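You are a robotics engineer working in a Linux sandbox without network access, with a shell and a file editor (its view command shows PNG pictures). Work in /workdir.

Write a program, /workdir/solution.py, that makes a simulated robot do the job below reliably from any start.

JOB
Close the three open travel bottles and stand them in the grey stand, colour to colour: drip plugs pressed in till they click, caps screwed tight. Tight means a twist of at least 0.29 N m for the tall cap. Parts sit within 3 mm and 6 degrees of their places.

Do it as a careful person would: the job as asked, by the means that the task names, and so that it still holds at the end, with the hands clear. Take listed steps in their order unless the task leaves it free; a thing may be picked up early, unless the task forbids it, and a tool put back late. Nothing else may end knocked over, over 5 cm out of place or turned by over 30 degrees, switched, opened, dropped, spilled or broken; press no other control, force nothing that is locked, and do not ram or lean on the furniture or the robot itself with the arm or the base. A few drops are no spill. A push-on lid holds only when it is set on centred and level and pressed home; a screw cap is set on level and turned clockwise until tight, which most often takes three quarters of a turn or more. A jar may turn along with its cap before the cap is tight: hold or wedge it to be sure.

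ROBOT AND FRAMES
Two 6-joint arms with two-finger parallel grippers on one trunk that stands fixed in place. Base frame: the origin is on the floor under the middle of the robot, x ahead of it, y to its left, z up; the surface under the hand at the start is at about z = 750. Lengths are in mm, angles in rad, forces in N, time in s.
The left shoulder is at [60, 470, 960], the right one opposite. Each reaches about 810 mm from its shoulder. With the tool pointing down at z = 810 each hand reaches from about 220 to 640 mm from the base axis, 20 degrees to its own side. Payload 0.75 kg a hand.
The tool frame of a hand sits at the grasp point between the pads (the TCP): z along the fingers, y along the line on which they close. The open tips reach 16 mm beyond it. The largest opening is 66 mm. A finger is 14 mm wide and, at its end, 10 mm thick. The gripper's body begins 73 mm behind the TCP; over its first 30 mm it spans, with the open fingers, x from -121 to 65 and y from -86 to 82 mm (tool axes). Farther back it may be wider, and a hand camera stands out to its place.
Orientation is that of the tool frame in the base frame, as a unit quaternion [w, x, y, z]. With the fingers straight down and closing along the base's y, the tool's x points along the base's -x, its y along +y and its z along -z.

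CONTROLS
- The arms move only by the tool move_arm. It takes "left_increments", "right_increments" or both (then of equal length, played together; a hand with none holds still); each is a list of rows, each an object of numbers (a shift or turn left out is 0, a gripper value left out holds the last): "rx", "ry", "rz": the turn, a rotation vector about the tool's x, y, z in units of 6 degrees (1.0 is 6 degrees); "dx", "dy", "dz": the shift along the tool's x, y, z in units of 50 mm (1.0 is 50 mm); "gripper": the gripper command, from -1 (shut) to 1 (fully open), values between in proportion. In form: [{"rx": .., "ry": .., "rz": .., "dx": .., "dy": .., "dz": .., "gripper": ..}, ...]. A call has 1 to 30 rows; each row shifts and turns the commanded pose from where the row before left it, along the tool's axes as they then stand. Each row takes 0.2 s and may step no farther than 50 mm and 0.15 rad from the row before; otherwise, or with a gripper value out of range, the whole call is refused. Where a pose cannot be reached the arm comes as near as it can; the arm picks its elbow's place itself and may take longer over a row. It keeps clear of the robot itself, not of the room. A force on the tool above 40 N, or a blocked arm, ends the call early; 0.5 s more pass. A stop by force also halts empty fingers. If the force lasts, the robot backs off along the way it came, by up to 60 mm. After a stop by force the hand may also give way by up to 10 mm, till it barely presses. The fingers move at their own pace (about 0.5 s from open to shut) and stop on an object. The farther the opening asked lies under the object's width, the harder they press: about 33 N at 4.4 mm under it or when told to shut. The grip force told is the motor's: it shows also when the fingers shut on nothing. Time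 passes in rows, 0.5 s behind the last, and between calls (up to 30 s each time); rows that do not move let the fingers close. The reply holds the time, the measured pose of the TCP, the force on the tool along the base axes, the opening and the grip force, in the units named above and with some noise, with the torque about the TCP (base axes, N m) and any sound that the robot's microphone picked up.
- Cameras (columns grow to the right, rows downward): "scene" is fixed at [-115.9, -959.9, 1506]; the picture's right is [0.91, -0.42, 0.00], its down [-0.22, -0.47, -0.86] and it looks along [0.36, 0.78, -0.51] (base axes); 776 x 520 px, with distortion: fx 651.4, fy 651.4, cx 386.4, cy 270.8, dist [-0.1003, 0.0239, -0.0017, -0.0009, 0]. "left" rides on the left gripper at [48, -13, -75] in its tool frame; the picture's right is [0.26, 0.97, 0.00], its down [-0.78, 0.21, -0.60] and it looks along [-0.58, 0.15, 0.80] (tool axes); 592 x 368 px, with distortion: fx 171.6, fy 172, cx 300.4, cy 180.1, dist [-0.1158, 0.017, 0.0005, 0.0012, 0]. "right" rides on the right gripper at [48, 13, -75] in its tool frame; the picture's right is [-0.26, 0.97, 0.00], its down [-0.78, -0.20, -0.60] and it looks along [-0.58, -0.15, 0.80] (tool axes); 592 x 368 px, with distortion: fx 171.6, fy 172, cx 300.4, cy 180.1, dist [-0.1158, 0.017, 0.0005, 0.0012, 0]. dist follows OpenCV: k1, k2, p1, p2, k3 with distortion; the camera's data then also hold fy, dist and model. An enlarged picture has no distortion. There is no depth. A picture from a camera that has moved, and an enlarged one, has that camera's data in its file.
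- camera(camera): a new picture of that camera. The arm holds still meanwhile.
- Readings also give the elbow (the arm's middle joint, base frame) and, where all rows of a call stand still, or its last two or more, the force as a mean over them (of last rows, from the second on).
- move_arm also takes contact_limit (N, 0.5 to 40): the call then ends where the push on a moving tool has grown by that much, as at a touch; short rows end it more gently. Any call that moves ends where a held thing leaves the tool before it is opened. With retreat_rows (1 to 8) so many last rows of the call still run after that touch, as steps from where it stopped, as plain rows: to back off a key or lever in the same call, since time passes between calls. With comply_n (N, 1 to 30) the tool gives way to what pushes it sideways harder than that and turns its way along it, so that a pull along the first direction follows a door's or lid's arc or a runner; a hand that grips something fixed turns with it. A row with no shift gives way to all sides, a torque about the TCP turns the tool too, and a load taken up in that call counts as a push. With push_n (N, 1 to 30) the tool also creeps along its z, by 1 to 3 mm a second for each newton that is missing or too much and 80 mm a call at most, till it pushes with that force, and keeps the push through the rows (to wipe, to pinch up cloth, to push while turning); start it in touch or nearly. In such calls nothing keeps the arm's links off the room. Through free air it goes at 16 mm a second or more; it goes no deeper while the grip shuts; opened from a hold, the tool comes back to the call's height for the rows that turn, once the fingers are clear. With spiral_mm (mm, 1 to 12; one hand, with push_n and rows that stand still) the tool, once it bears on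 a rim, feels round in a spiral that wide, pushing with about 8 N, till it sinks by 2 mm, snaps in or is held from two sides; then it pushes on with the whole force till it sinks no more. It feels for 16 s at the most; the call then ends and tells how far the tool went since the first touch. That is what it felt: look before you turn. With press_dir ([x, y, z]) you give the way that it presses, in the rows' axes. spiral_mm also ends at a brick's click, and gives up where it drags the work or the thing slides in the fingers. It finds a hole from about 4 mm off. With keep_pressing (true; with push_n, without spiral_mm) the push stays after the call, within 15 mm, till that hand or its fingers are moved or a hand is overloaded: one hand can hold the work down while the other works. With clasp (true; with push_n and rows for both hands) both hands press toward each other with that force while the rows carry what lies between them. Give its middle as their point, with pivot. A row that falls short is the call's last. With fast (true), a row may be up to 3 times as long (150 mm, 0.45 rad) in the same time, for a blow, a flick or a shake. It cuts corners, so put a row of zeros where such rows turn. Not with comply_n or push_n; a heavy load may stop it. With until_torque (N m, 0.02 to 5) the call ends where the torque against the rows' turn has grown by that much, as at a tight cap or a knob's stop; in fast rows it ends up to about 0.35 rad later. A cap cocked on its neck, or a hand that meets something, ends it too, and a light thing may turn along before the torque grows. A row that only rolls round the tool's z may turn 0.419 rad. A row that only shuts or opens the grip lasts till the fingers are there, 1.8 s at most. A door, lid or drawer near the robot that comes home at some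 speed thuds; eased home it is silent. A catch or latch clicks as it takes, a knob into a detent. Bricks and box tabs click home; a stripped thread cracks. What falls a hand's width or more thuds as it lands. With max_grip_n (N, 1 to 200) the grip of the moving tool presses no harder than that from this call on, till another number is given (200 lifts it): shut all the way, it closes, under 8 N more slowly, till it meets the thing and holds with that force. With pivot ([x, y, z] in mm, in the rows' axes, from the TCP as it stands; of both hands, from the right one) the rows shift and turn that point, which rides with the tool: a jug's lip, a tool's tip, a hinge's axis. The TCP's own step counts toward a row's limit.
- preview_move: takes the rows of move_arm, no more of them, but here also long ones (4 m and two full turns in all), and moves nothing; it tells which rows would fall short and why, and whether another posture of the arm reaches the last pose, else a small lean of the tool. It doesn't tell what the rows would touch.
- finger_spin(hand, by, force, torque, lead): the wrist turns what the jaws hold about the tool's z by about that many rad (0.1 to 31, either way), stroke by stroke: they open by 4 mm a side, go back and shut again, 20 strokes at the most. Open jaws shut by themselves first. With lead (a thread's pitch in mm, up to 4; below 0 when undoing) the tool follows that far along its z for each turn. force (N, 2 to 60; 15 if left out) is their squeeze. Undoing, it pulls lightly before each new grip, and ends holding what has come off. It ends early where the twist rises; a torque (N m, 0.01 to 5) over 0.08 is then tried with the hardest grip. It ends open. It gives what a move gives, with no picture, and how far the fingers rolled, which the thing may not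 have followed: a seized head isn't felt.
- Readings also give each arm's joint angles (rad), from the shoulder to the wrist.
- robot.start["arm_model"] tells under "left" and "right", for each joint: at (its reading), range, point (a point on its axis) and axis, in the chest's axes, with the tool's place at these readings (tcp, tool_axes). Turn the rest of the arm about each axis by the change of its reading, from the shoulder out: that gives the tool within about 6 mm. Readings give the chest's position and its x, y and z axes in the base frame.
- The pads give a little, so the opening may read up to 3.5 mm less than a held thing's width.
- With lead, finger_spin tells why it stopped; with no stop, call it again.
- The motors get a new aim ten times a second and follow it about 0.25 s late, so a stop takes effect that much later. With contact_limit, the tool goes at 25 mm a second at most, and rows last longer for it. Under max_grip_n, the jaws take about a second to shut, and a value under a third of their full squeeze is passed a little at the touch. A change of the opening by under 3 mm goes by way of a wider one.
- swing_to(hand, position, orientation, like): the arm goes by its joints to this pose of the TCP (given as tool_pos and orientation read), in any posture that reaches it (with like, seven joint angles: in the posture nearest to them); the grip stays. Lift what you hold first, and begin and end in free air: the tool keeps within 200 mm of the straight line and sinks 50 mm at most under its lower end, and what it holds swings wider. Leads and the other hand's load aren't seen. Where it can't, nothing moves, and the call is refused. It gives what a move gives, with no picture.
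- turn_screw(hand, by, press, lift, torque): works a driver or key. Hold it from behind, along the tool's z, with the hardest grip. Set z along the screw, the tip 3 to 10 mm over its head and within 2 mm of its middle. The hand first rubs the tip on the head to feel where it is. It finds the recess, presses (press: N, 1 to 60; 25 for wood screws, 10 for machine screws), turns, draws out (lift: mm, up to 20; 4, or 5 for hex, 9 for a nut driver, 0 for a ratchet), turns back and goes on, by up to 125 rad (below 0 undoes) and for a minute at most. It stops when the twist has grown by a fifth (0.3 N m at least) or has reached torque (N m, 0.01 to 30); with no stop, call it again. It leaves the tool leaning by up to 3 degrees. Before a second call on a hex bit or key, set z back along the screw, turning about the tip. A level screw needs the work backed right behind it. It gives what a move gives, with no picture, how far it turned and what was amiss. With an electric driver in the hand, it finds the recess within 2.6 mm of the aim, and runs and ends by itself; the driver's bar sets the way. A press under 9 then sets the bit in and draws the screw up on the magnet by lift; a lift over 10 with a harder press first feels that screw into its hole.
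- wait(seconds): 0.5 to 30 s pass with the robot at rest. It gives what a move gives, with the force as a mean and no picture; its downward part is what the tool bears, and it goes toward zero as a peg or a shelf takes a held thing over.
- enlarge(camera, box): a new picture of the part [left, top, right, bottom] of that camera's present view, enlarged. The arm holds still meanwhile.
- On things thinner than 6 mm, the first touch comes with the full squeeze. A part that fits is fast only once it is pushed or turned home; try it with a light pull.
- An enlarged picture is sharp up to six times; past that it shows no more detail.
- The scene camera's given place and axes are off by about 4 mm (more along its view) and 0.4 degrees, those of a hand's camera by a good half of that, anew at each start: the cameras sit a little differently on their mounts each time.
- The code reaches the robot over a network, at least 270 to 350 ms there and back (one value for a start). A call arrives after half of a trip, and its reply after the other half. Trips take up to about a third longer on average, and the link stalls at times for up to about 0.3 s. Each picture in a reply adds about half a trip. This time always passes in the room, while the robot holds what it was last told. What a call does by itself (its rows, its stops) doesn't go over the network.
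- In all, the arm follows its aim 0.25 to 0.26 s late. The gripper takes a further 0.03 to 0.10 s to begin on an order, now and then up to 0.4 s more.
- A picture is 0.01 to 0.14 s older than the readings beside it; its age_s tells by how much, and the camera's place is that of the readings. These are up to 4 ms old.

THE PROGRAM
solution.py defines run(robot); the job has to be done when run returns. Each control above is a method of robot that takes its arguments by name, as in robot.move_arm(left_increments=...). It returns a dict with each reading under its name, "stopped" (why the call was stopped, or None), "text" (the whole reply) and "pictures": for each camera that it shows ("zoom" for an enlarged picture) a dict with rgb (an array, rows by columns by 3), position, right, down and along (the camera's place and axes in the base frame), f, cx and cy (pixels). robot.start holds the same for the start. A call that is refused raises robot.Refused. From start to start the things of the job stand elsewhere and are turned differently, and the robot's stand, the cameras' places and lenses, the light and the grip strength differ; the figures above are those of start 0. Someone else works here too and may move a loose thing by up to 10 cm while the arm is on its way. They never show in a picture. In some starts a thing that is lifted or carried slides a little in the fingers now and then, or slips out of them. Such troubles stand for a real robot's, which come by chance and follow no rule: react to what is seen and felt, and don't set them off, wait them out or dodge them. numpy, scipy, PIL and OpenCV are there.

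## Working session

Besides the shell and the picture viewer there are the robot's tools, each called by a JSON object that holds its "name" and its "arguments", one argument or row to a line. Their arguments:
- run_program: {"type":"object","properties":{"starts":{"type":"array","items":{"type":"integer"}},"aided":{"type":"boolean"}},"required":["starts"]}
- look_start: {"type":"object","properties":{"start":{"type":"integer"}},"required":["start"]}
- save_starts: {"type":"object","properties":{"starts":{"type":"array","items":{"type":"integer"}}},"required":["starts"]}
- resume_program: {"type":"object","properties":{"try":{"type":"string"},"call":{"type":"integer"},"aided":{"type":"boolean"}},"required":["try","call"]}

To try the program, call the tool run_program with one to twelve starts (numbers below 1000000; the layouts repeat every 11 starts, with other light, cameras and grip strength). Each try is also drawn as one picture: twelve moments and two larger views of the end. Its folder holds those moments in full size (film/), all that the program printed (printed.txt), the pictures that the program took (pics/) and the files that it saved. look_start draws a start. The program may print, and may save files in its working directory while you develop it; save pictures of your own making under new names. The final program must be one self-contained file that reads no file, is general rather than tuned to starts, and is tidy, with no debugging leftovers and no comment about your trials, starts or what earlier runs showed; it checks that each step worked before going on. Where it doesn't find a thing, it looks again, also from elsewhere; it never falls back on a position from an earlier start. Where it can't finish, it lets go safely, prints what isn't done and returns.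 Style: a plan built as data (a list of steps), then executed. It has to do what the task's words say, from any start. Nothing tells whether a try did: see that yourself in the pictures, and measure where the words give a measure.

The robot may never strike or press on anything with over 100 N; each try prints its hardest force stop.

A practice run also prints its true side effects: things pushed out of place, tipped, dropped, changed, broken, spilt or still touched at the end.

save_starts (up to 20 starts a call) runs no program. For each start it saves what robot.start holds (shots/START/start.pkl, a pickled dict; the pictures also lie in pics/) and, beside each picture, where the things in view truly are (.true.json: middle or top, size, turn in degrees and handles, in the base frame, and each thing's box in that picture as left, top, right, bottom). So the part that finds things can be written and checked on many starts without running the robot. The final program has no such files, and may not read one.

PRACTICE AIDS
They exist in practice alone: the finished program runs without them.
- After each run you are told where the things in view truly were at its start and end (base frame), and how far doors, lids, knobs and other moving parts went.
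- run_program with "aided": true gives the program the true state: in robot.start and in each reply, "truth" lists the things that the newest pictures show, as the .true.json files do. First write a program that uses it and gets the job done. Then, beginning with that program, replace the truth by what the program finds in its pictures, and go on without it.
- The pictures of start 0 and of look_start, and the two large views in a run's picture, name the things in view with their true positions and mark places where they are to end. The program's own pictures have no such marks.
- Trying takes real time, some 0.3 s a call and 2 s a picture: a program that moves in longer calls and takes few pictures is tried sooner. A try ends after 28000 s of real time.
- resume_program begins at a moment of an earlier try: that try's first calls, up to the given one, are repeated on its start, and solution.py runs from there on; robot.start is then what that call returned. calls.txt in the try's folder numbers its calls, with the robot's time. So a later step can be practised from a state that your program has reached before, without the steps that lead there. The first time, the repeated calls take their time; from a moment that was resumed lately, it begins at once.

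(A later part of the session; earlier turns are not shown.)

```bash
cd /workdir && sed -n 2081,2400p solution.py
```

```text
            heading = min(self.arms.values(), key=lambda arm: arm.distance_to(spot)).heading_to(spot)
            yield resting(*part.key, spot, spot[2], LYING_TILT[part.kind], heading + turn * DEG)

    def goals(self, part, spots):
        """Reaches for a part's seat; a lying plug is first stood on the table, where it rights itself."""
        if lies_nose_down(part):
            return self.reaches([resting(*part.key, spot, spot[2], RELEASE_LEAN, bearing(way))
                                 for spot in spots[:4] for way in circle(12)], 80 * DEG, 60 * DEG)
        return self.reaches([self.room.seat(*part.key)], MOST_FITTING_SLANT[part.kind])

    def toward_seat(self, part):
        """The move that takes a part to its seat, or to a spot from which that is easier."""
        with self.room.without(part):
            spots = self.free_spots(part)
            here, there = self.reaches([part]), self.goals(part, spots)
            best = self.link(here, there)
            least = best.cost if best else np.inf
            for stop in self.stopovers(part, spots) if least > 3.5 else ():
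                via = self.reaches([stop])
                first = self.link(here, via)
                second = first and self.link(via, there)
                if second and first.cost + second.cost + self.STOPOVER_COST < least:
                    best, least = first, first.cost + second.cost + self.STOPOVER_COST
                    if second.cost < 3 and first.second.cost < 1.5:
                        break
        if best is None:
            self.room.doubted.add(part.key)
            raise Setback(f"no grip brings {part} to its place")
        return best

    def regrip(self, part):
        """The easiest reach from above for a part where it is."""
        with self.room.without(part):
            found = self.reaches([part], MOST_FITTING_SLANT[part.kind]).values()
        if not any(not reach.blockers for reach in found):
            raise Setback(f"no grip reaches {part}")
        return min((reach for reach in found if not reach.blockers), key=lambda reach: reach.cost + reach.grip.slant)

    def aside(self, part, keep_clear):
        """A move that takes a part out of the way of the points."""
        with self.room.without(part):
            here, moves = self.reaches([part]), []
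            for stop in self.stopovers(part, self.free_spots(part, keep_clear)):
                moves += filter(None, [self.link(here, self.reaches([stop]))])
                if len(moves) > 2:
                    break
        if not moves:
            self.room.doubted.add(part.key)
            raise Setback(f"{part} is in the way and cannot be moved")
        return min(moves, key=lambda move: move.cost)

    def parking(self, arm):
        """A reach that leaves an arm's load on a free spot, posed as it was before it was taken."""
        grip, part = arm.origin.grip, arm.origin.part
        for spot in self.free_spots(arm.carried)[:8]:
            stops = [resting(*part.key, spot, spot[2], part.tilt, bearing(way)) for way in circle(8)]
            reach = self.reaches(stops, grip.slant + DEG, grip.slant).get((arm, grip))
            if reach and not reach.blockers and (
                    self.mover.route(arm, arm.joints, reach.joints, arm.width, arm.load) is not None):
                return reach
        raise Setback(f"there is no place to put {part} down")

    def around(self, arm, grip, part):
        """The reaches with room for a grip on a standing part, by their number of steps round it."""
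        with self.room.without(part):
            found = {k: self.reach(arm, grip, part, k * STROKE_STEP) for k in range(24)}
            return {k: reach for k, reach in found.items()
                    if reach and self.has_room(reach, [reach.above, blend(reach.above, reach.tool, 0.5), reach.tool])}

    def strokes(self, hold, side, turns, start):
        """The clockwise strokes from one reach on a cap that keep clear of the holding hand, with their costs."""
        stroke, space = [], 18.0
        for place in ((start - back) % 24 for back in range(7)):
            if place not in turns:
                break
            turn = turns[place]
            space = min(space, hands_gap(hold.arm.side, hold.grip, turn.grip, (place - side) % 24))
            stroke = stroke + [turn]
            if len(stroke) > 2 and space > 7:
                sweep = (len(stroke) - 1) * STROKE_STEP
                cost = hold.cost + max(reach.cost for reach in stroke) + turn.grip.slant * 2 + 2 / sweep - space / 7
                yield Move(hold, stroke[0], cost, sweep), stroke

    def screwing(self, bottle, cap):
        """One hand's hold on the bottle and the other's clockwise stroke on the cap."""
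        moves = []
        for holder in self.arms.values():
            worker = self.mover.other(holder)
            holds = [item for grip in HOLDING_GRIPS for item in self.around(holder, grip, bottle.stood_up()).items()]
            for turns in (self.around(worker, grip, cap.stood_up()) for grip in TURNING_GRIPS):
                for (side, hold), start in itertools.product(holds, turns):
                    moves += self.strokes(hold, side, turns, start)
        for move, stroke in sorted(moves, key=lambda pair: pair[0].cost):
            holder, worker = move.first.arm, move.second.arm
            path, held = [worker.solve(turn.tool) for turn in stroke], holder.solve(move.first.tool)
            if steady(path, 0.6) and all(gap_to_arm(body_points(worker, q, 44), holder, held, 36) > 6 for q in path):
                return move
        raise Setback(f"the two hands find no room together at {bottle}")


# ---------------------------------------------------------------- handling the parts

SEARCH_OFFSETS = [np.zeros(3)] * 3 + list(circle(6)[[0, 2, 4, 1, 3, 5]] * 1.2)
PRESS_FORCES = (6, 10, 14, 18, 23, 28)
THREAD_PITCH = 3.0
MOST_SLIDE = 9.0
NOZZLE_RISE = (19.0, 32.0)
TIGHT_TWIST, FIRM_TWIST, WRIST_DRAG = 0.40, 0.34, 0.07


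class Handler:
    """Picks parts up, puts them in their places, presses and turns them."""

    def __init__(self, eyes):
        self.eyes, self.room, self.mover = eyes, eyes.room, eyes.mover
        self.planner = Planner(self.mover)

    @contextmanager
    def trying(self, *reaches):
        """Count a setback against these grips, so that the next attempt leans toward others."""
        try:
            yield
        except Exception:
            self.planner.failures.update((reach.arm, reach.grip, reach.part.key) for reach in reaches)
            raise

    # taking and letting go

    def close_in(self, reach):
        """Shut the fingers on a part, guided by a look from before it and another from around it."""
        arm, part, tool = reach.arm, reach.part, reach.tool
        self.mover.travel(arm, arm.solve(backed_off(tool, part)), reach.grip.opening)
        seen = self.eyes.confirm(arm, part)
        if norm(seen.middle - part.middle) > 8 or angle_between(seen.axis, part.axis) > 20 * DEG:
            raise Setback(f"{part} has been moved")
        part, tool = seen, aligned(tool, part, seen)
        arm.retreat = backed_off(tool, part)
        if norm(gap(arm.pose, arm.retreat)[:3]) > 4:
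            arm.go(arm.retreat, 60)
        arm.go(blend(tool, arm.retreat, 0.2), 60)
        seen = self.eyes.confirm(arm, part, 3, 0.02)
        if norm(seen.middle - part.middle) > 5:
            raise Setback(f"{part} has been moved")
        part, tool = seen, aligned(tool, part, seen)
        arm.inch(blend(tool, backed_off(tool, part), 0.09), PADS)
        if arm.settle(tool, PADS) > 6:
            raise Setback(f"the fingers do not get to {part}")
        self.grasp(arm, reach.grip, part)
        return part

    def grasp(self, arm, grip, part):
        arm.shut()
        if abs(arm.width - grip.width) > 2.5:
            raise Setback(f"the fingers did not close on {part}")

    def pick(self, reach):
        arm = reach.arm
        self.mover.rest(self.mover.other(arm))
        part = self.close_in(reach)
        held = part.moved(inverse(arm.pose))
        square = frame(turn_onto(held.axis, held.axis * [1, 0, 1]) @ held.pose[:3, :3], held.foot * [1, 0, 1])
        arm.load, arm.origin = replace(held, pose=square), replace(reach, part=part, tool=arm.pose)
        self.room.forget(part)

    def lift(self, arm):
        """Raise the load; one that sinks in the fingers on the way is stood down again for a fresh grip."""
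        start = arm.pose
        arm.go(shifted(start, UP * LIFT[arm.load.kind]), 70)
        self.check_hold(arm)
        if arm.width < arm.origin.grip.width - 4:
            self.set_back(arm, start, LIFT[arm.load.kind] - 4)
        if arm.load.kind == "bottle":
            slide = self.measure_slide(arm)
            if slide > MOST_SLIDE and self.room.is_loose(arm.origin.part):
                self.set_back(arm, start, slide + 5)
            self.make_up_for(arm, slide)
        arm.retreat = None

    def set_back(self, arm, start, first_height):
        """Lower a load that has slid, straight down till it stands where it was taken from."""
        arm.go(shifted(start, UP * first_height), 60)
        for height in np.arange(first_height - 4, -6, -4):
            arm.inch(shifted(start, UP * height), PADS, 0)
            if arm.is_borne(shifted(start, UP * height)):
                break
        arm.load = arm.origin.part.moved(inverse(arm.pose))
        raise Setback(f"{arm.load} has slid in the fingers")

    def check_hold(self, arm):
        if not arm.holds_load():
            raise Setback(f"{arm.load} has slipped out of the fingers")

    def measure_slide(self, arm):
        """Look at the load and tell how far it has sunk in the fingers since the last look."""
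        self.check_hold(arm)
        height = arm.carried.middle[2]
        self.eyes.check_load(arm)
        return height - arm.carried.middle[2]

    def make_up_for(self, arm, slide):
        if slide > 5:
            arm.go(shifted(arm.pose, UP * slide), 60)

    def let_go(self, arm):
        """Open the fingers, draw them back, and tell where their load was left."""
        left = arm.load and arm.carried
        arm.relax()
        arm.open(arm.opening)
        if left:
            arm.load, arm.retreat = None, backed_off(arm.pose, left)
            self.room.note(left)
        if arm.retreat is not None:
            back, arm.retreat = arm.retreat, None
            arm.go(back, 60)
        return left

    def bring_to(self, arm, pose):
        self.mover.travel(arm, arm.solve(shifted(pose, UP * arm.slide_at(pose))))
        self.make_up_for(arm, self.measure_slide(arm))

    def put_down(self, reach):
        """Set the load on the table; it is straightened only if that leaves the hand room."""
        arm = reach.arm
        self.bring_to(arm, reach.above)
        held, skin = arm.load.moved(reach.tool), Hand(arm.side, reach.grip.opening).skin
        tool = aligned(reach.tool, held, reach.part)
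        before, after = (self.room.fixed_clearance(carry(pose, skin)) for pose in (reach.tool, tool))
        if after < min(before, LEAST_GAP) - 1:
            sunk = reach.part.points()[:, 2].min() - held.points()[:, 2].min()
            tool = shifted(reach.tool, UP * max(0, sunk))
        arm.go(shifted(tool, UP * 14), 60)
        arm.retreat = shifted(tool, UP * LIFT[held.kind])
        arm.go(shifted(tool, UP * 5), 30)
        arm.go(shifted(tool, -UP * 1.5), 20, 0)
        return self.eyes.confirm(arm, self.room.at_rest(self.let_go(arm).righted()), 6, 0.1)

    def make_room(self, plan, depth=0):
        """Plan a move, setting aside the loose parts that are in its way."""
        for _ in range(4):
            move = plan()
            if not move.blockers:
                return move
            if depth > 1:
                break
            key, keep_clear = move.blockers[0].key, np.r_[move.first.points, move.second.points]
            self.carry_out(self.make_room(lambda: self.planner.aside(self.room.parts[key], keep_clear), depth + 1))
        raise Setback("other parts stay in the way")

    def carry_out(self, move):
        """Take a part along a move; on the table it is let go, in its seat it stays held."""
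        with self.trying(move.first):
            self.pick(move.first)
            self.lift(move.first.arm)
            self.deliver(move.second)

    def deliver(self, reach):
        (self.put_down if self.room.is_loose(reach.part) else self.insert)(reach)

    def bring(self, kind, colour):
        """Take a part to its seat, with stops on the table if need be; gives the arm, still holding it."""
        for _ in range(6):
            move = self.make_room(lambda: self.planner.toward_seat(self.room.parts[kind, colour]))
            self.carry_out(move)
            if move.first.arm.load:
                return move.first.arm
        raise Setback(f"the {colour} {kind} does not get to its place")

    # fitting

    def lookout(self, reach):
        """A pose above a seat from which the camera sees the neck past the fingers and the load."""
        arm, seat = reach.arm, reach.part
        if seat.kind == "bottle":
            return reach.above
        mouth = seat.foot + UP * SEAT_DEPTH[seat.kind]

        def merit(pose):
            sightline = unit(carry(pose, arm.mount[:3, 3]) - mouth)
            return (self.eyes.plain_share(arm, pose, mouth + circle(24) * 14) + 0.5 * sightline[2]
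                    - norm(gap(pose, reach.above)[:3]) / 150)

        above = arm.solve(reach.above)
        poses = [shifted(reach.above, way * far) for far in (0, 18, 30, 42) for way in circle(12 if far else 1)]
        for pose in sorted(poses, key=merit, reverse=True):
            joints = arm.true.solve(pose, 0.2)
            if steady([above, joints], 0.5) and self.mover.clearance(arm, joints, arm.width, arm.load) > 8:
                return pose
        return reach.above

    def line_up(self, arm, tool):
        """Come down to just above a seat's rim in small steps, till the load's foot is over its middle.

        Tells whether the load got there without meeting anything.
        """
        rim, foot = shifted(tool, UP * SEAT_DEPTH[arm.load.kind]), arm.load.foot
        for _ in range(3):
            for height, speed in ((25, 80), (14, 40), (10, None), (6.5, None), (3, None)):
                pose = shifted(rim, UP * height)
                arm.go(pose, speed) if speed else arm.inch(pose, foot)
                if arm.is_borne(pose):
                    return False
            if norm((arm.carried.foot - carry(tool, foot))[:2]) < 0.6:
                break
        return True

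    def sink(self, arm, tool):
        """Lower the load step by step till something bears it."""
        arm.heard = ""
        for height in np.arange(SEAT_DEPTH[arm.load.kind] - 1.5, -9, -4.5):
            arm.inch(shifted(tool, UP * height), arm.load.foot, 0)
            if arm.carried.rise > height + 4 or arm.carried.rise < -4.5:
                break

    def insert(self, reach):
        """Fit the load into its seat, looking again and aiming a little aside each time it catches."""
        arm, kind = reach.arm, reach.part.kind
        for offset in SEARCH_OFFSETS:
            self.bring_to(arm, self.lookout(reach))
            seat = self.eyes.find_seat(arm, *reach.part.key)
            tool = aligned(reach.tool, arm.load.moved(reach.tool), seat.shifted(offset))
```

```bash
cd /workdir && sed -n 2401,2681p solution.py
```

```text
            lined_up = self.line_up(arm, tool)
            self.check_hold(arm)
            if lined_up:
                arm.retreat = backed_off(tool, seat)
                self.sink(arm, tool)
                if kind == "plug" and arm.carried.rise > -4.5:
                    self.press(arm)
                if arm.heard_click() or abs(arm.carried.rise) < 4.5:
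                    return
            rise = arm.carried.rise
            arm.go(shifted(tool, UP * (max(rise, SEAT_DEPTH[kind]) + 9)), 40)
            if kind == "plug" and lined_up and self.eyes.is_lifted(arm, self.room.seat("bottle", seat.colour)):
                return self.sink(arm, tool)
            arm.go(shifted(tool, UP * max(LIFT[kind], rise + 20)), 60)
            arm.retreat = None
            if kind == "cap" and NOZZLE_RISE[0] < rise < NOZZLE_RISE[1]:
                self.room.note(self.put_down(arm.origin).turned_over())
                raise Setback(f"{seat} has its opening at the other end")
        raise Setback(f"{arm.load} keeps catching on the rim")

    def press(self, arm):
        """Push the held plug down harder and harder till it clicks, but only lightly on the rim."""
        path = arm.onward([shifted(arm.pose, -UP * 1.5)] * 2)
        for force in PRESS_FORCES:
            on_rim = arm.carried.rise > SEAT_DEPTH["plug"] - 1.5
            if arm.heard_click() or arm.carried.rise < -4.5 or (on_rim and force > 10):
                break
            arm.follow(path, 0, force)

    def press_again(self, plug):
        """Take hold of a plug that is already in the neck and press it; gives the arm, still holding it."""
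        reach = self.planner.regrip(plug)
        with self.trying(reach):
            self.pick(reach)
        arm = reach.arm
        arm.heard = ""
        if arm.carried.tilt > 3 * DEG:
            arm.go(aligned(arm.pose, arm.carried, self.room.seat(*plug.key).shifted(UP * arm.carried.rise)), 20, 0)
        self.press(arm)
        return arm

    # screwing

    def screw(self, move):
        """Turn the cap stroke by stroke till both hands feel it tight."""
        holder, worker = move.first.arm, move.second.arm
        self.mover.rest(worker)
        self.close_in(move.first)
        cap = self.close_in(move.second)
        start = aligned(move.second.tool, move.second.part, cap.stood_up())
        holder.read(worker.reply)
        slack, turned, firm = holder.moment[2], 0.0, 0.0

        def pose(angle, total):
            drop = np.clip(cap.rise + THREAD_DEPTH, 0, THREAD_PITCH * total / (2 * np.pi))
            return frame(rot_z(-angle), cap.middle - UP * drop) @ frame(np.eye(3), -cap.middle) @ start

        twist = 0.0
        while turned < 5 * np.pi:
            angle = 0.0
            while angle < move.sweep - 0.01:
                step = min(move.sweep - angle, (7.5 if twist > 0.1 else 15) * DEG)
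                worker.follow(worker.onward(pose(angle + share, turned + share) for share in (step / 2, step)), 0, 3)
                holder.read(worker.reply)
                angle, turned = angle + step, turned + step
                twist = min(worker.moment[2] - WRIST_DRAG, slack - holder.moment[2] + WRIST_DRAG * 2)
                firm += step * (twist > FIRM_TWIST)
                if twist > TIGHT_TWIST or firm > 45 * DEG:
                    return turned
            worker.relax()
            worker.open(worker.opening)
            backs = np.linspace(angle, 0, round(angle / (7.5 * DEG)) + 1)[1:]
            worker.follow(worker.onward(pose(back, turned) for back in backs))
            regrip = pose(0, turned)
            if norm(gap(worker.pose, regrip)[:3]) > 1.2:
                worker.inch(regrip, PADS)
            self.grasp(worker, move.second.grip, cap)
        raise Setback(f"{cap} does not get tight")


# ---------------------------------------------------------------- the job

@dataclass(frozen=True)
class Step:
    action: str
    subject: str
    words: str
    tidies_up: bool = False

    def __str__(self):
        return self.words.format(self.subject)


PREPARATION = [Step("find_stand", "", "find the stand"),
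               *(Step("calibrate", side, "tie the {} hand and its camera to the stand") for side in SIDES),
               Step("find_parts", "", "find the bottles, plugs and caps")]
CLOSING = (("stand_bottle", "stand the {} bottle in its hole"),
           ("press_plug", "press the {} drip plug in till it clicks"),
           ("set_cap", "set the {} cap on its bottle"),
           ("screw_cap", "screw the {} cap tight"))
LAST_LOOK = Step("look_over", "", "see that the closed bottles are still in their holes")
FARTHEST_HOLD = 722.0
ATTEMPTS = 10


def closing_steps(colours):
    return [Step(action, colour, words) for colour in colours for action, words in CLOSING]


class Job:
    """The steps of the job. Each checks its result and may be begun again after a setback."""

    def __init__(self, robot):
        self.robot = robot
        self.arms = {side: Arm(robot, side) for side in SIDES}
        self.eyes = Eyes(robot, self.arms)
        self.room = self.handler = None
        self.tight = set()
        self.setbacks = (Setback, robot.Refused, ArithmeticError, LookupError, ValueError, cv2.error)

    def closing_plan(self):
        """Bottle by bottle toward the farther arm, which holds each from the side that is still free."""
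        holder = max(self.arms.values(), key=lambda arm: arm.distance_to(self.room.stand.centre))
        order = sorted(COLOURS, key=lambda colour: -holder.distance_to(self.room.stand.hole(colour)))
        plan = closing_steps(order) + [LAST_LOOK]
        if holder.distance_to(self.room.stand.hole(order[0])) > FARTHEST_HOLD:
            plan.insert(len(CLOSING), Step("move_home", order[0], "move the {} bottle to its own hole", True))
            plan.insert(0, Step("borrow_hole", order[0], "use the middle hole for closing the {} bottle"))
        return plan

    def execute(self, plan):
        """Do the steps in turn and give those left undone; a failure ends the work on its bottle."""
        undone = []
        for step in plan:
            blocked = any(failed.subject not in COLOURS or failed.subject == step.subject for failed in undone)
            if (blocked and not step.tidies_up) or not self.attempt(step):
                undone.append(step)
        return undone

    def attempt(self, step):
        for _ in range(ATTEMPTS):
            try:
                if any(arm.load for arm in self.arms.values()):
                    raise Setback("a hand is not free")
                getattr(self, step.action)(step.subject)
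                return True
            except self.setbacks as reason:
                print(f"Setback while trying to {step}: {reason}")
                self.free_hands()
        return False

    def free_hands(self):
        """Put back what is still held, open the fingers and draw the hands away, the upper one first."""
        for elsewhere in (False, True, True) if self.handler else ():
            try:
                for arm in sorted(self.arms.values(), key=lambda arm: -arm.pose[2, 3]):
                    self.free_hand(arm, elsewhere)
                for arm in sorted(self.arms.values(), key=lambda arm: -arm.pose[2, 3]):
                    self.eyes.mover.rest(arm)
                return
            except self.setbacks as reason:
                print(f"Setback while freeing the hands: {reason}")

    def free_hand(self, arm, elsewhere):
        arm.read(self.robot.wait(seconds=0.5))
        if arm.load and not arm.holds_load():
            arm.load, arm.retreat = None, shifted(arm.pose, UP * 50)
        if arm.load and arm.retreat is None:
            reach = self.handler.planner.parking(arm) if elsewhere else arm.origin
            (self.handler.deliver if arm.load.kind == "bottle" else self.handler.put_down)(reach)
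        if arm.load or arm.retreat is not None:
            self.handler.let_go(arm)

    # preparation

    def find_stand(self, _):
        self.eyes.find_stand()
        self.room, self.handler = self.eyes.room, Handler(self.eyes)

    def calibrate(self, side):
        self.eyes.calibrate(self.arms[side])

    def find_parts(self, _):
        self.eyes.search(itertools.product(PROFILES, COLOURS))

    # closing a bottle

    def locate(self, kind, colour):
        if (kind, colour) not in self.room.parts:
            self.eyes.search([(kind, colour)])
        if (kind, colour) not in self.room.parts:
            raise Setback(f"the {colour} {kind} is not in sight")
        return self.room.parts[kind, colour]

    def fetch(self, kind, colour):
        self.eyes.review()
        self.locate(kind, colour)
        return self.handler.bring(kind, colour)

    def leave_seated(self, arm):
        left = self.handler.let_go(arm)
        if not self.room.is_seated(self.eyes.confirm(arm, left, 3, 0.03)):
            raise Setback(f"{left} does not sit in its place")

    def stand_bottle(self, colour):
        bottle = self.locate("bottle", colour)
        if not self.room.is_seated(bottle):
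            self.room.note(replace(bottle, capped=colour in self.tight))
            fitted = ["plug"] * (colour in self.room.plugged) + ["cap"] * (colour in self.tight)
            for kind in fitted:
                self.room.parts.pop((kind, colour), None)
            self.leave_seated(self.fetch("bottle", colour))
            for kind in fitted:
                self.room.note(self.room.seat(kind, colour))

    def borrow_hole(self, colour):
        """Where one arm cannot get to a hole, its bottle is closed in the middle one."""
        self.room.borrowed[colour] = COLOURS[1]

    def move_home(self, colour):
        self.room.borrowed.clear()
        self.stand_bottle(colour)

    def press_plug(self, colour):
        """A plug is home on its click, or else when it sits flush after a second, fresh press."""
        self.stand_bottle(colour)
        if colour in self.room.plugged:
            return
        plug = self.locate("plug", colour)
        in_neck = self.room.is_in_neck(plug)
        arm = self.handler.press_again(plug) if in_neck else self.fetch("plug", colour)
        if arm.heard_click():
            self.room.plugged.add(colour)
        self.leave_seated(arm)
        if not arm.heard_click() and not in_neck:
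            raise Setback(f"{plug} did not click")
        self.room.plugged.add(colour)

    def set_cap(self, colour):
        if not self.room.is_seated(self.locate("cap", colour)):
            self.press_plug(colour)
            if not self.room.is_seated(self.locate("plug", colour)):
                self.room.plugged.discard(colour)
                raise Setback(f"the {colour} plug is not home")
            self.leave_seated(self.fetch("cap", colour))

    def screw_cap(self, colour):
        self.stand_bottle(colour)
        self.set_cap(colour)
        self.eyes.review()
        handler, parts = self.handler, self.room.parts
        move = handler.make_room(lambda: handler.planner.screwing(parts["bottle", colour], parts["cap", colour]))
        with handler.trying(move.first, move.second):
            handler.screw(move)
        self.tight.add(colour)
        for arm in (move.second.arm, move.first.arm):
            handler.let_go(arm)
        cap = self.eyes.confirm(move.second.arm, parts["cap", colour].shifted(-UP * 2), 4, 0.03)
        if not self.room.is_in_line(cap) or cap.rise > -THREAD_DEPTH / 2:
            raise Setback(f"{cap} has not gone down square")
        for kind in ("bottle", "plug"):
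            seat = self.room.seat(kind, colour)
            self.room.note(seat.shifted((cap.middle - seat.middle) * [1, 1, 0]))

    def look_over(self, _):
        """A closed bottle that has been taken out meanwhile is put back."""
        self.eyes.take_posts(0)
        for _, colour in sorted(self.eyes.absent(self.room.seat("cap", colour) for colour in self.tight)):
            self.room.parts.pop(("bottle", colour), None)
            self.stand_bottle(colour)


def run(robot):
    job = Job(robot)
    undone = job.execute(PREPARATION)
    undone += closing_steps(COLOURS) if undone else job.execute(job.closing_plan())
    job.free_hands()
    for step in undone:
        print(f"Not done: {step}")
    if not undone:
        print("All three bottles are closed and stand in their holes.")
```

{"name": "run_program", "arguments": {
  "starts": [260,261,262,263,264,265,266,267,268,269,270,271],
  "aided": false
}}

```text
start 260: the program ran to its end; ended at 1433 s after 883 calls; force stops 0; side effects: none; picture: runs/038_start260/film.png
truly, at the start (base frame, mm): blue-banded bottle middle [463.0, -363.0, 796.0], turned 142.0 degrees; pink-banded bottle middle [646.0, 8.0, 796.0], turned -3.0 degrees; green-banded bottle middle [365.0, 83.0, 802.0], turned 87.0 degrees; drip plug middle [332.0, 14.0, 759.0], turned -156.0 degrees; tall cap middle [589.0, -220.0, 772.0], turned 177.0 degrees; drip plug middle [619.0, 93.0, 764.0], turned 50.0 degrees; tall cap middle [425.0, -302.0, 766.0], turned 98.0 degrees; drip plug middle [507.0, -18.0, 767.0], turned -176.0 degrees; tall cap middle [633.0, -85.0, 766.0], turned 8.0 degrees; lens box middle [408.0, 435.0, 759.0], turned -86.0 degrees; wipes box middle [513.0, 430.0, 758.0], turned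 -95.0 degrees; washed cap middle [411.0, -535.0, 767.0], turned -90.0 degrees; bottle brush middle [478.0, -595.0, 812.0], turned -90.0 degrees; bottle stand middle [448.0, -61.0, 769.0], turned -90.0 degrees; short peg middle [518.0, -550.0, 780.0], turned -90.0 degrees; bottle board middle [483.0, -71.0, 758.0], turned -90.0 degrees
truly, at the end (base frame, mm): blue-banded bottle middle [448.0, -4.0, 808.0], turned -164.0 degrees; pink-banded bottle middle [449.0, -64.0, 808.0], turned -78.0 degrees; green-banded bottle middle [449.0, -123.0, 808.0], turned 42.0 degrees; tall cap middle [448.0, -4.0, 856.0], turned 95.0 degrees; tall cap middle [449.0, -64.0, 856.0], turned 54.0 degrees; tall cap middle [449.0, -123.0, 856.0], turned -59.0 degrees; bottle brush middle [478.0, -595.0, 812.0], turned -90.0 degrees; washed cap middle [411.0, -535.0, 767.0], turned -90.0 degrees; lens box middle [408.0, 435.0, 759.0], turned -86.0 degrees; washed cap middle [411.0, -595.0, 767.0], turned -90.0 degrees; short peg middle [518.0, -550.0, 780.0], turned -90.0 degrees; wipes box middle [513.0, 430.0, 758.0], turned -95.0 degrees; washed cap middle [411.0, -655.0, 767.0], turned -90.0 degrees; peg board middle [503.0, -595.0, 764.0], turned -90.0 degrees; long peg middle [593.0, -535.0, 795.0], turned -90.0 degrees; short peg middle [518.0, -640.0, 780.0], turned -90.0 degrees
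All three bottles are closed and stand in their holes.

start 261: the program ran to its end; ended at 1566 s after 1030 calls; force stops 0; side effects: none; picture: runs/038_start261/film.png
truly, at the start (base frame, mm): blue-banded bottle middle [496.0, 173.0, 802.0], turned -158.0 degrees; pink-banded bottle middle [587.0, -118.0, 796.0], turned 1.0 degrees; green-banded bottle middle [331.0, 263.0, 796.0], turned 8.0 degrees; drip plug middle [312.0, -137.0, 767.0], turned 0.0 degrees; tall cap middle [324.0, -4.0, 772.0], turned -61.0 degrees; drip plug middle [517.0, -296.0, 761.0], turned 75.0 degrees; tall cap middle [536.0, 61.0, 772.0], turned 56.0 degrees; drip plug middle [519.0, -75.0, 767.0], turned 125.0 degrees; tall cap middle [314.0, -184.0, 772.0], turned -105.0 degrees; bottle stand middle [398.0, -11.0, 769.0], turned -90.0 degrees; bottle board middle [433.0, -21.0, 758.0], turned -90.0 degrees; bottle leaflet middle [754.0, -125.0, 883.0], turned -81.0 degrees; lens box middle [358.0, 485.0, 759.0], turned -86.0 degrees; washed cap middle [361.0, -485.0, 767.0], turned -90.0 degrees
truly, at the end (base frame, mm): blue-banded bottle middle [400.0, 47.0, 808.0], turned 165.0 degrees; pink-banded bottle middle [401.0, -13.0, 808.0], turned -61.0 degrees; green-banded bottle middle [400.0, -72.0, 808.0], turned -75.0 degrees; tall cap middle [400.0, 47.0, 856.0], turned -168.0 degrees; tall cap middle [401.0, -13.0, 856.0], turned -51.0 degrees; tall cap middle [400.0, -72.0, 856.0], turned 170.0 degrees; bottle brush middle [428.0, -545.0, 812.0], turned -90.0 degrees; washed cap middle [361.0, -485.0, 767.0], turned -90.0 degrees; washed cap middle [361.0, -545.0, 767.0], turned -90.0 degrees; lens box middle [358.0, 485.0, 759.0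], turned -86.0 degrees; short peg middle [468.0, -500.0, 780.0], turned -90.0 degrees; washed cap middle [361.0, -605.0, 767.0], turned -90.0 degrees; wipes box middle [463.0, 480.0, 758.0], turned -95.0 degrees; short peg middle [468.0, -590.0, 780.0], turned -90.0 degrees; peg board middle [453.0, -545.0, 764.0], turned -90.0 degrees; long peg middle [543.0, -485.0, 795.0], turned -90.0 degrees
Setback while trying to stand the green bottle in its hole: the green bottle has slid in the fingers
Setback while trying to press the pink drip plug in till it clicks: the pink plug is not where it was
Setback while trying to press the pink drip plug in till it clicks: the right arm was stopped: stopped in row 12 (right hand): the held thing left the tool; the commanded pose is now the measured one
All three bottles are closed and stand in their holes.

start 262: the program ran to its end; ended at 1390 s after 885 calls; force stops 0; side effects: none; picture: runs/038_start262/film.png
truly, at the start (base frame, mm): blue-banded bottle middle [577.0, 123.0, 796.0], turned -132.0 degrees; pink-banded bottle middle [361.0, 311.0, 796.0], turned -84.0 degrees; green-banded bottle middle [544.0, 270.0, 796.0], turned 147.0 degrees; drip plug middle [518.0, 66.0, 767.0], turned -14.0 degrees; tall cap middle [468.0, 82.0, 772.0], turned 12.0 degrees; drip plug middle [344.0, -207.0, 759.0], turned 9.0 degrees; tall cap middle [618.0, -183.0, 766.0], turned 50.0 degrees; drip plug middle [604.0, -1.0, 761.0], turned -81.0 degrees; tall cap middle [479.0, -269.0, 766.0], turned 164.0 degrees; bottle stand middle [398.0, 39.0, 769.0], turned -90.0 degrees; bottle board middle [433.0, 29.0, 758.0], turned -90.0 degrees; lens box middle [358.0, 535.0, 759.0], turned -86.0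 degrees; wipes box middle [463.0, 530.0, 758.0], turned -95.0 degrees; washed cap middle [361.0, -435.0, 767.0], turned -90.0 degrees; bottle brush middle [428.0, -495.0, 812.0], turned -90.0 degrees
truly, at the end (base frame, mm): blue-banded bottle middle [402.0, 103.0, 808.0], turned -163.0 degrees; pink-banded bottle middle [401.0, 43.0, 808.0], turned 18.0 degrees; green-banded bottle middle [401.0, -16.0, 808.0], turned 94.0 degrees; tall cap middle [402.0, 103.0, 856.0], turned -140.0 degrees; tall cap middle [401.0, 43.0, 856.0], turned -34.0 degrees; tall cap middle [401.0, -16.0, 856.0], turned 82.0 degrees; bottle brush middle [428.0, -495.0, 812.0], turned -90.0 degrees; washed cap middle [361.0, -435.0, 767.0], turned -90.0 degrees; washed cap middle [361.0, -495.0, 767.0], turned -90.0 degrees; washed cap middle [361.0, -555.0, 767.0], turned -90.0 degrees; lens box middle [358.0, 535.0, 759.0], turned -86.0 degrees; short peg middle [468.0, -450.0, 780.0], turned -90.0 degrees; short peg middle [468.0, -540.0, 780.0], turned -90.0 degrees; peg board middle [453.0, -495.0, 764.0], turned -90.0 degrees; wipes box middle [463.0, 530.0, 758.0], turned -95.0 degrees; long peg middle [543.0, -435.0, 795.0], turned -90.0 degrees
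Setback while trying to stand the pink bottle in its hole: the pink bottle has slid in the fingers
All three bottles are closed and stand in their holes.

start 263: the program ran to its end; ended at 1264 s after 793 calls; force stops 0; side effects: none; picture: runs/038_start263/film.png
truly, at the start (base frame, mm): blue-banded bottle middle [593.0, -108.0, 796.0], turned -132.0 degrees; pink-banded bottle middle [535.0, 229.0, 802.0], turned 144.0 degrees; green-banded bottle middle [540.0, 77.0, 802.0], turned 129.0 degrees; drip plug middle [414.0, -110.0, 759.0], turned -34.0 degrees; tall cap middle [463.0, 21.0, 772.0], turned 98.0 degrees; drip plug middle [518.0, 175.0, 767.0], turned 97.0 degrees; tall cap middle [465.0, 94.0, 772.0], turned 67.0 degrees; drip plug middle [498.0, -103.0, 759.0], turned -17.0 degrees; tall cap middle [316.0, 29.0, 772.0], turned -57.0 degrees; bottle stand middle [398.0, 139.0, 769.0], turned -90.0 degrees; bottle board middle [433.0, 129.0, 758.0], turned -90.0 degrees; washed cap middle [361.0, -335.0, 767.0], turned -90.0 degrees; bottle brush middle [428.0, -395.0, 812.0], turned -90.0 degrees; short peg middle [468.0, -350.0, 780.0], turned -90.0 degrees; washed cap middle [361.0, -395.0, 767.0], turned -90.0 degrees; long peg middle [543.0, -335.0, 795.0], turned -90.0 degrees
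truly, at the end (base frame, mm): blue-banded bottle middle [402.0, 201.0, 808.0], turned -134.0 degrees; pink-banded bottle middle [401.0, 142.0, 808.0], turned 91.0 degrees; green-banded bottle middle [402.0, 82.0, 808.0], turned -139.0 degrees; tall cap middle [402.0, 201.0, 856.0], turned 6.0 degrees; tall cap middle [401.0, 142.0, 856.0], turned -45.0 degrees; tall cap middle [402.0, 82.0, 856.0], turned -166.0 degrees; bottle brush middle [428.0, -395.0, 812.0], turned -90.0 degrees; washed cap middle [361.0, -455.0, 767.0], turned -90.0 degrees; washed cap middle [361.0, -395.0, 767.0], turned -90.0 degrees; short peg middle [468.0, -440.0, 780.0], turned -90.0 degrees; washed cap middle [361.0, -335.0, 767.0], turned -90.0 degrees; short peg middle [468.0, -350.0, 780.0], turned -90.0 degrees; peg board middle [453.0, -395.0, 764.0], turned -90.0 degrees; long peg middle [543.0, -455.0, 795.0], turned -90.0 degrees; long peg middle [543.0, -395.0, 795.0], turned -90.0 degrees; lens box middle [358.0, 635.0, 759.0], turned -86.0 degrees
All three bottles are closed and stand in their holes.

start 264: the program ran to its end; ended at 1202 s after 736 calls; force stops 0; side effects: none; picture: runs/038_start264/film.png
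truly, at the start (base frame, mm): blue-banded bottle middle [559.0, -31.0, 796.0], turned 63.0 degrees; pink-banded bottle middle [459.0, 182.0, 802.0], turned 126.0 degrees; green-banded bottle middle [384.0, 176.0, 802.0], turned 137.0 degrees; drip plug middle [404.0, -187.0, 768.0], turned 160.0 degrees; tall cap middle [284.0, 272.0, 766.0], turned -178.0 degrees; drip plug middle [480.0, -15.0, 767.0], turned 162.0 degrees; tall cap middle [434.0, -137.0, 772.0], turned 139.0 degrees; drip plug middle [449.0, 99.0, 767.0], turned -168.0 degrees; tall cap middle [318.0, -265.0, 764.0], turned -2.0 degrees; bottle stand middle [348.0, -11.0, 769.0], turned -90.0 degrees; bottle board middle [383.0, -21.0, 758.0], turned -90.0 degrees; bottle leaflet middle [712.0, -42.0, 883.0], turned -90.0 degrees; washed cap middle [311.0, -485.0, 767.0], turned -90.0 degrees; long peg middle [493.0, -485.0, 795.0], turned -90.0 degrees; short peg middle [418.0, -500.0, 780.0], turned -90.0 degrees; wipes box middle [413.0, 480.0, 758.0], turned -95.0 degrees
truly, at the end (base frame, mm): blue-banded bottle middle [350.0, 45.0, 808.0], turned -44.0 degrees; pink-banded bottle middle [350.0, -14.0, 808.0], turned 95.0 degrees; green-banded bottle middle [351.0, -75.0, 808.0], turned 122.0 degrees; tall cap middle [350.0, 45.0, 856.0], turned 76.0 degrees; tall cap middle [350.0, -14.0, 856.0], turned 78.0 degrees; tall cap middle [351.0, -75.0, 856.0], turned -48.0 degrees; bottle brush middle [378.0, -545.0, 812.0], turned -90.0 degrees; washed cap middle [311.0, -485.0, 767.0], turned -90.0 degrees; short peg middle [418.0, -500.0, 780.0], turned -90.0 degrees; lens box middle [308.0, 485.0, 759.0], turned -86.0 degrees; washed cap middle [311.0, -545.0, 767.0], turned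 -90.0 degrees; wipes box middle [413.0, 480.0, 758.0], turned -95.0 degrees; long peg middle [493.0, -485.0, 795.0], turned -90.0 degrees; long peg middle [493.0, -545.0, 795.0], turned -90.0 degrees; short peg middle [418.0, -590.0, 780.0], turned -90.0 degrees; peg board middle [403.0, -545.0, 764.0], turned -90.0 degrees
All three bottles are closed and stand in their holes.

start 265: the program ran to its end; ended at 1232 s after 794 calls; force stops 0; side effects: none; picture: runs/038_start265/film.png
truly, at the start (base frame, mm): blue-banded bottle middle [399.0, 142.0, 796.0], turned 174.0 degrees; pink-banded bottle middle [437.0, -260.0, 802.0], turned -65.0 degrees; green-banded bottle middle [546.0, -169.0, 802.0], turned -29.0 degrees; drip plug middle [447.0, -361.0, 759.0], turned -141.0 degrees; tall cap middle [589.0, -53.0, 766.0], turned -98.0 degrees; drip plug middle [458.0, -42.0, 767.0], turned 66.0 degrees; tall cap middle [313.0, -300.0, 772.0], turned 130.0 degrees; drip plug middle [330.0, -152.0, 767.0], turned -41.0 degrees; tall cap middle [455.0, 64.0, 772.0], turned -22.0 degrees; bottle stand middle [398.0, -111.0, 769.0], turned -90.0 degrees; bottle board middle [433.0, -121.0, 758.0], turned -90.0 degrees; washed cap middle [361.0, -585.0, 767.0], turned -90.0 degrees; short peg middle [468.0, -600.0, 780.0], turned -90.0 degrees; long peg middle [543.0, -585.0, 795.0], turned -90.0 degrees; bottle brush middle [428.0, -645.0, 812.0], turned -90.0 degrees; washed cap middle [361.0, -645.0, 767.0], turned -90.0 degrees
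truly, at the end (base frame, mm): blue-banded bottle middle [399.0, -53.0, 808.0], turned 158.0 degrees; pink-banded bottle middle [399.0, -113.0, 808.0], turned 18.0 degrees; green-banded bottle middle [400.0, -172.0, 808.0], turned -15.0 degrees; tall cap middle [399.0, -53.0, 856.0], turned -158.0 degrees; tall cap middle [399.0, -113.0, 856.0], turned 51.0 degrees; tall cap middle [400.0, -172.0, 856.0], turned -135.0 degrees; lens box middle [358.0, 385.0, 759.0], turned -86.0 degrees; bottle brush middle [428.0, -645.0, 812.0], turned -90.0 degrees; washed cap middle [361.0, -585.0, 767.0], turned -90.0 degrees; wipes box middle [463.0, 380.0, 758.0], turned -95.0 degrees; short peg middle [468.0, -600.0, 780.0], turned -90.0 degrees; washed cap middle [361.0, -645.0, 767.0], turned -90.0 degrees; long peg middle [543.0, -585.0, 795.0], turned -90.0 degrees; peg board middle [453.0, -645.0, 764.0], turned -90.0 degrees; washed cap middle [361.0, -705.0, 767.0], turned -90.0 degrees; long peg middle [543.0, -645.0, 795.0], turned -90.0 degrees
All three bottles are closed and stand in their holes.

start 266: the program ran to its end; ended at 1264 s after 801 calls; force stops 0; side effects: none; picture: runs/038_start266/film.png
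truly, at the start (base frame, mm): blue-banded bottle middle [423.0, 88.0, 802.0], turned 103.0 degrees; pink-banded bottle middle [513.0, 137.0, 802.0], turned -147.0 degrees; green-banded bottle middle [585.0, -69.0, 796.0], turned 155.0 degrees; drip plug middle [638.0, -265.0, 761.0], turned -88.0 degrees; tall cap middle [459.0, -116.0, 772.0], turned -99.0 degrees; drip plug middle [498.0, -182.0, 767.0], turned 104.0 degrees; tall cap middle [586.0, 31.0, 766.0], turned 61.0 degrees; drip plug middle [411.0, -359.0, 761.0], turned -115.0 degrees; tall cap middle [295.0, -86.0, 770.0], turned -10.0 degrees; bottle stand middle [398.0, -61.0, 769.0], turned -90.0 degrees; bottle board middle [433.0, -71.0, 758.0], turned -90.0 degrees; lens box middle [358.0, 435.0, 759.0], turned -86.0 degrees; wipes box middle [463.0, 430.0, 758.0], turned -95.0 degrees
truly, at the end (base frame, mm): blue-banded bottle middle [399.0, -5.0, 808.0], turned 75.0 degrees; pink-banded bottle middle [400.0, -65.0, 808.0], turned -147.0 degrees; green-banded bottle middle [400.0, -125.0, 808.0], turned 137.0 degrees; tall cap middle [399.0, -5.0, 856.0], turned 68.0 degrees; tall cap middle [400.0, -65.0, 856.0], turned -45.0 degrees; tall cap middle [400.0, -125.0, 856.0], turned -93.0 degrees; bottle brush middle [428.0, -595.0, 812.0], turned -90.0 degrees; washed cap middle [361.0, -535.0, 767.0], turned -90.0 degrees; lens box middle [358.0, 435.0, 759.0], turned -86.0 degrees; washed cap middle [361.0, -595.0, 767.0], turned -90.0 degrees; short peg middle [468.0, -550.0, 780.0], turned -90.0 degrees; wipes box middle [463.0, 430.0, 758.0], turned -95.0 degrees; long peg middle [543.0, -535.0, 795.0], turned -90.0 degrees; washed cap middle [361.0, -655.0, 767.0], turned -90.0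 degrees; peg board middle [453.0, -595.0, 764.0], turned -90.0 degrees; short peg middle [468.0, -640.0, 780.0], turned -90.0 degrees
All three bottles are closed and stand in their holes.

start 267: the program ran to its end; ended at 1466 s after 899 calls; force stops 0; side effects: none; picture: runs/038_start267/film.png
truly, at the start (base frame, mm): blue-banded bottle middle [598.0, 108.0, 796.0], turned 38.0 degrees; pink-banded bottle middle [451.0, 97.0, 802.0], turned -117.0 degrees; green-banded bottle middle [520.0, 33.0, 802.0], turned 36.0 degrees; drip plug middle [467.0, -188.0, 767.0], turned -25.0 degrees; tall cap middle [297.0, -17.0, 770.0], turned -76.0 degrees; drip plug middle [278.0, -130.0, 759.0], turned -119.0 degrees; tall cap middle [583.0, -206.0, 766.0], turned 97.0 degrees; drip plug middle [332.0, -307.0, 759.0], turned -172.0 degrees; tall cap middle [513.0, -30.0, 772.0], turned -148.0 degrees; bottle stand middle [398.0, -61.0, 769.0], turned -90.0 degrees; bottle board middle [433.0, -71.0, 758.0], turned -90.0 degrees; lens box middle [358.0, 435.0, 759.0], turned -86.0 degrees; wipes box middle [463.0, 430.0, 758.0], turned -95.0 degrees
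truly, at the end (base frame, mm): blue-banded bottle middle [401.0, -5.0, 808.0], turned 12.0 degrees; pink-banded bottle middle [401.0, -64.0, 808.0], turned -165.0 degrees; green-banded bottle middle [401.0, -124.0, 808.0], turned -12.0 degrees; tall cap middle [401.0, -5.0, 856.0], turned 151.0 degrees; tall cap middle [401.0, -64.0, 856.0], turned 38.0 degrees; tall cap middle [401.0, -124.0, 856.0], turned 130.0 degrees; bottle brush middle [428.0, -595.0, 812.0], turned -90.0 degrees; washed cap middle [361.0, -535.0, 767.0], turned -90.0 degrees; lens box middle [358.0, 435.0, 759.0], turned -86.0 degrees; washed cap middle [361.0, -595.0, 767.0], turned -90.0 degrees; short peg middle [468.0, -550.0, 780.0], turned -90.0 degrees; wipes box middle [463.0, 430.0, 758.0], turned -95.0 degrees; long peg middle [543.0, -535.0, 795.0], turned -90.0 degrees; washed cap middle [361.0, -655.0, 767.0], turned -90.0 degrees; peg board middle [453.0, -595.0, 764.0], turned -90.0 degrees; short peg middle [468.0, -640.0, 780.0], turned -90.0 degrees
Setback while trying to press the blue drip plug in till it clicks: the blue plug is not where it was
All three bottles are closed and stand in their holes.

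start 268: the program ran to its end; ended at 1328 s after 821 calls; force stops 0; side effects: none; picture: runs/038_start268/film.png
truly, at the start (base frame, mm): blue-banded bottle middle [439.0, 164.0, 796.0], turned -116.0 degrees; pink-banded bottle middle [644.0, -90.0, 796.0], turned 123.0 degrees; green-banded bottle middle [596.0, 128.0, 796.0], turned -35.0 degrees; drip plug middle [526.0, -396.0, 761.0], turned -110.0 degrees; tall cap middle [362.0, 115.0, 766.0], turned -76.0 degrees; drip plug middle [625.0, 9.0, 761.0], turned 39.0 degrees; tall cap middle [325.0, -109.0, 764.0], turned -80.0 degrees; drip plug middle [559.0, -194.0, 767.0], turned 75.0 degrees; tall cap middle [326.0, 14.0, 764.0], turned 82.0 degrees; bottle stand middle [448.0, -111.0, 769.0], turned -90.0 degrees; bottle board middle [483.0, -121.0, 758.0], turned -90.0 degrees; lens box middle [408.0, 385.0, 759.0], turned -86.0 degrees; wipes box middle [513.0, 380.0, 758.0], turned -95.0 degrees
truly, at the end (base frame, mm): blue-banded bottle middle [449.0, -54.0, 808.0], turned -105.0 degrees; pink-banded bottle middle [450.0, -114.0, 808.0], turned 46.0 degrees; green-banded bottle middle [449.0, -174.0, 808.0], turned -76.0 degrees; tall cap middle [449.0, -54.0, 856.0], turned 116.0 degrees; tall cap middle [450.0, -114.0, 856.0], turned -33.0 degrees; tall cap middle [449.0, -174.0, 856.0], turned 75.0 degrees; lens box middle [408.0, 385.0, 759.0], turned -86.0 degrees; washed cap middle [411.0, -585.0, 767.0], turned -90.0 degrees; washed cap middle [411.0, -645.0, 767.0], turned -90.0 degrees; wipes box middle [513.0, 380.0, 758.0], turned -95.0 degrees; short peg middle [518.0, -600.0, 780.0], turned -90.0 degrees; washed cap middle [411.0, -705.0,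 767.0], turned -90.0 degrees; long peg middle [593.0, -585.0, 795.0], turned -90.0 degrees; peg board middle [503.0, -645.0, 764.0], turned -90.0 degrees; long peg middle [593.0, -645.0, 795.0], turned -90.0 degrees
Setback while trying to set the green cap on its bottle: the right arm has no clear way
All three bottles are closed and stand in their holes.

start 269: the program ran to its end; ended at 1159 s after 738 calls; force stops 0; side effects: none; picture: runs/038_start269/film.png
truly, at the start (base frame, mm): blue-banded bottle middle [327.0, 251.0, 802.0], turned -156.0 degrees; pink-banded bottle middle [615.0, 145.0, 796.0], turned 13.0 degrees; green-banded bottle middle [339.0, 349.0, 796.0], turned -149.0 degrees; drip plug middle [330.0, 129.0, 767.0], turned -94.0 degrees; tall cap middle [594.0, 40.0, 764.0], turned 88.0 degrees; drip plug middle [328.0, -25.0, 767.0], turned 60.0 degrees; tall cap middle [501.0, 97.0, 772.0], turned 65.0 degrees; drip plug middle [458.0, 4.0, 767.0], turned -23.0 degrees; tall cap middle [495.0, -72.0, 772.0], turned 55.0 degrees; bottle stand middle [398.0, 89.0, 769.0], turned -90.0 degrees; bottle board middle [433.0, 79.0, 758.0], turned -90.0 degrees; washed cap middle [361.0, -385.0, 767.0], turned -90.0 degrees; lens box middle [358.0, 585.0, 759.0], turned -86.0 degrees; wipes box middle [463.0, 580.0, 758.0], turned -95.0 degrees; short peg middle [468.0, -400.0, 780.0], turned -90.0 degrees
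truly, at the end (base frame, mm): blue-banded bottle middle [402.0, 152.0, 808.0], turned -163.0 degrees; pink-banded bottle middle [401.0, 93.0, 808.0], turned 73.0 degrees; green-banded bottle middle [401.0, 33.0, 808.0], turned 165.0 degrees; tall cap middle [402.0, 152.0, 856.0], turned -96.0 degrees; tall cap middle [401.0, 93.0, 856.0], turned -54.0 degrees; tall cap middle [401.0, 33.0, 856.0], turned -13.0 degrees; bottle brush middle [428.0, -445.0, 812.0], turned -90.0 degrees; washed cap middle [361.0, -445.0, 767.0], turned -90.0 degrees; washed cap middle [361.0, -505.0, 767.0], turned -90.0 degrees; washed cap middle [361.0, -385.0, 767.0], turned -90.0 degrees; short peg middle [468.0, -490.0, 780.0], turned -90.0 degrees; short peg middle [468.0, -400.0, 780.0], turned -90.0 degrees; lens box middle [358.0, 585.0, 759.0], turned -86.0 degrees; peg board middle [453.0, -445.0, 764.0], turned -90.0 degrees; long peg middle [543.0, -445.0, 795.0], turned -90.0 degrees; long peg middle [543.0, -505.0, 795.0], turned -90.0 degrees
All three bottles are closed and stand in their holes.

start 270: the program ran to its end; ended at 1254 s after 814 calls; force stops 0; side effects: none; picture: runs/038_start270/film.png
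truly, at the start (base frame, mm): blue-banded bottle middle [626.0, 81.0, 796.0], turned 8.0 degrees; pink-banded bottle middle [524.0, 276.0, 802.0], turned -111.0 degrees; green-banded bottle middle [460.0, 298.0, 802.0], turned 115.0 degrees; drip plug middle [284.0, 259.0, 761.0], turned 180.0 degrees; tall cap middle [486.0, -132.0, 766.0], turned 108.0 degrees; drip plug middle [568.0, -9.0, 764.0], turned -61.0 degrees; tall cap middle [290.0, 81.0, 766.0], turned -6.0 degrees; drip plug middle [550.0, 123.0, 767.0], turned 137.0 degrees; tall cap middle [539.0, -149.0, 766.0], turned -18.0 degrees; bottle stand middle [398.0, 139.0, 769.0], turned -90.0 degrees; bottle board middle [433.0, 129.0, 758.0], turned -90.0 degrees; washed cap middle [361.0, -335.0, 767.0], turned -90.0 degrees; bottle brush middle [428.0, -395.0, 812.0], turned -90.0 degrees; short peg middle [468.0, -350.0, 780.0], turned -90.0 degrees; washed cap middle [361.0, -395.0, 767.0], turned -90.0 degrees
truly, at the end (base frame, mm): blue-banded bottle middle [402.0, 202.0, 808.0], turned 74.0 degrees; pink-banded bottle middle [402.0, 143.0, 808.0], turned -170.0 degrees; green-banded bottle middle [402.0, 83.0, 808.0], turned 63.0 degrees; tall cap middle [402.0, 202.0, 856.0], turned 113.0 degrees; tall cap middle [402.0, 143.0, 856.0], turned -80.0 degrees; tall cap middle [402.0, 83.0, 856.0], turned -61.0 degrees; bottle brush middle [428.0, -395.0, 812.0], turned -90.0 degrees; washed cap middle [361.0, -455.0, 767.0], turned -90.0 degrees; washed cap middle [361.0, -395.0, 767.0], turned -90.0 degrees; short peg middle [468.0, -440.0, 780.0], turned -90.0 degrees; washed cap middle [361.0, -335.0, 767.0], turned -90.0 degrees; short peg middle [468.0, -350.0, 780.0], turned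 -90.0 degrees; peg board middle [453.0, -395.0, 764.0], turned -90.0 degrees; long peg middle [543.0, -455.0, 795.0], turned -90.0 degrees; long peg middle [543.0, -395.0, 795.0], turned -90.0 degrees; lens box middle [358.0, 635.0, 759.0], turned -86.0 degrees
All three bottles are closed and stand in their holes.

start 271: the program ran to its end; ended at 1320 s after 781 calls; force stops 0; side effects: none; picture: runs/038_start271/film.png
truly, at the start (base frame, mm): blue-banded bottle middle [463.0, -363.0, 796.0], turned 142.0 degrees; pink-banded bottle middle [646.0, 8.0, 796.0], turned -3.0 degrees; green-banded bottle middle [365.0, 83.0, 802.0], turned 87.0 degrees; drip plug middle [332.0, 14.0, 759.0], turned -156.0 degrees; tall cap middle [589.0, -220.0, 772.0], turned 177.0 degrees; drip plug middle [619.0, 93.0, 764.0], turned 50.0 degrees; tall cap middle [425.0, -302.0, 766.0], turned 98.0 degrees; drip plug middle [507.0, -18.0, 767.0], turned -176.0 degrees; tall cap middle [633.0, -85.0, 766.0], turned 8.0 degrees; lens box middle [408.0, 435.0, 759.0], turned -86.0 degrees; wipes box middle [513.0, 430.0, 758.0], turned -95.0 degrees; washed cap middle [411.0, -535.0, 767.0], turned -90.0 degrees; bottle brush middle [478.0, -595.0, 812.0], turned -90.0 degrees; short peg middle [518.0, -550.0, 780.0], turned -90.0 degrees; long peg middle [593.0, -535.0, 795.0], turned -90.0 degrees; washed cap middle [411.0, -595.0, 767.0], turned -90.0 degrees
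truly, at the end (base frame, mm): blue-banded bottle middle [450.0, -4.0, 808.0], turned -164.0 degrees; pink-banded bottle middle [450.0, -64.0, 808.0], turned -78.0 degrees; green-banded bottle middle [451.0, -124.0, 808.0], turned 38.0 degrees; tall cap middle [450.0, -4.0, 856.0], turned 111.0 degrees; tall cap middle [450.0, -64.0, 856.0], turned 69.0 degrees; tall cap middle [451.0, -124.0, 856.0], turned -58.0 degrees; bottle brush middle [478.0, -595.0, 812.0], turned -90.0 degrees; washed cap middle [411.0, -535.0, 767.0], turned -90.0 degrees; lens box middle [408.0, 435.0, 759.0], turned -86.0 degrees; washed cap middle [411.0, -595.0, 767.0], turned -90.0 degrees; short peg middle [518.0, -550.0, 780.0], turned -90.0 degrees; wipes box middle [513.0, 430.0, 758.0], turned -95.0 degrees; washed cap middle [411.0, -655.0, 767.0], turned -90.0 degrees; peg board middle [503.0, -595.0, 764.0], turned -90.0 degrees; long peg middle [593.0, -535.0, 795.0], turned -90.0 degrees; long peg middle [593.0, -595.0, 795.0], turned -90.0 degrees
All three bottles are closed and stand in their holes.
```

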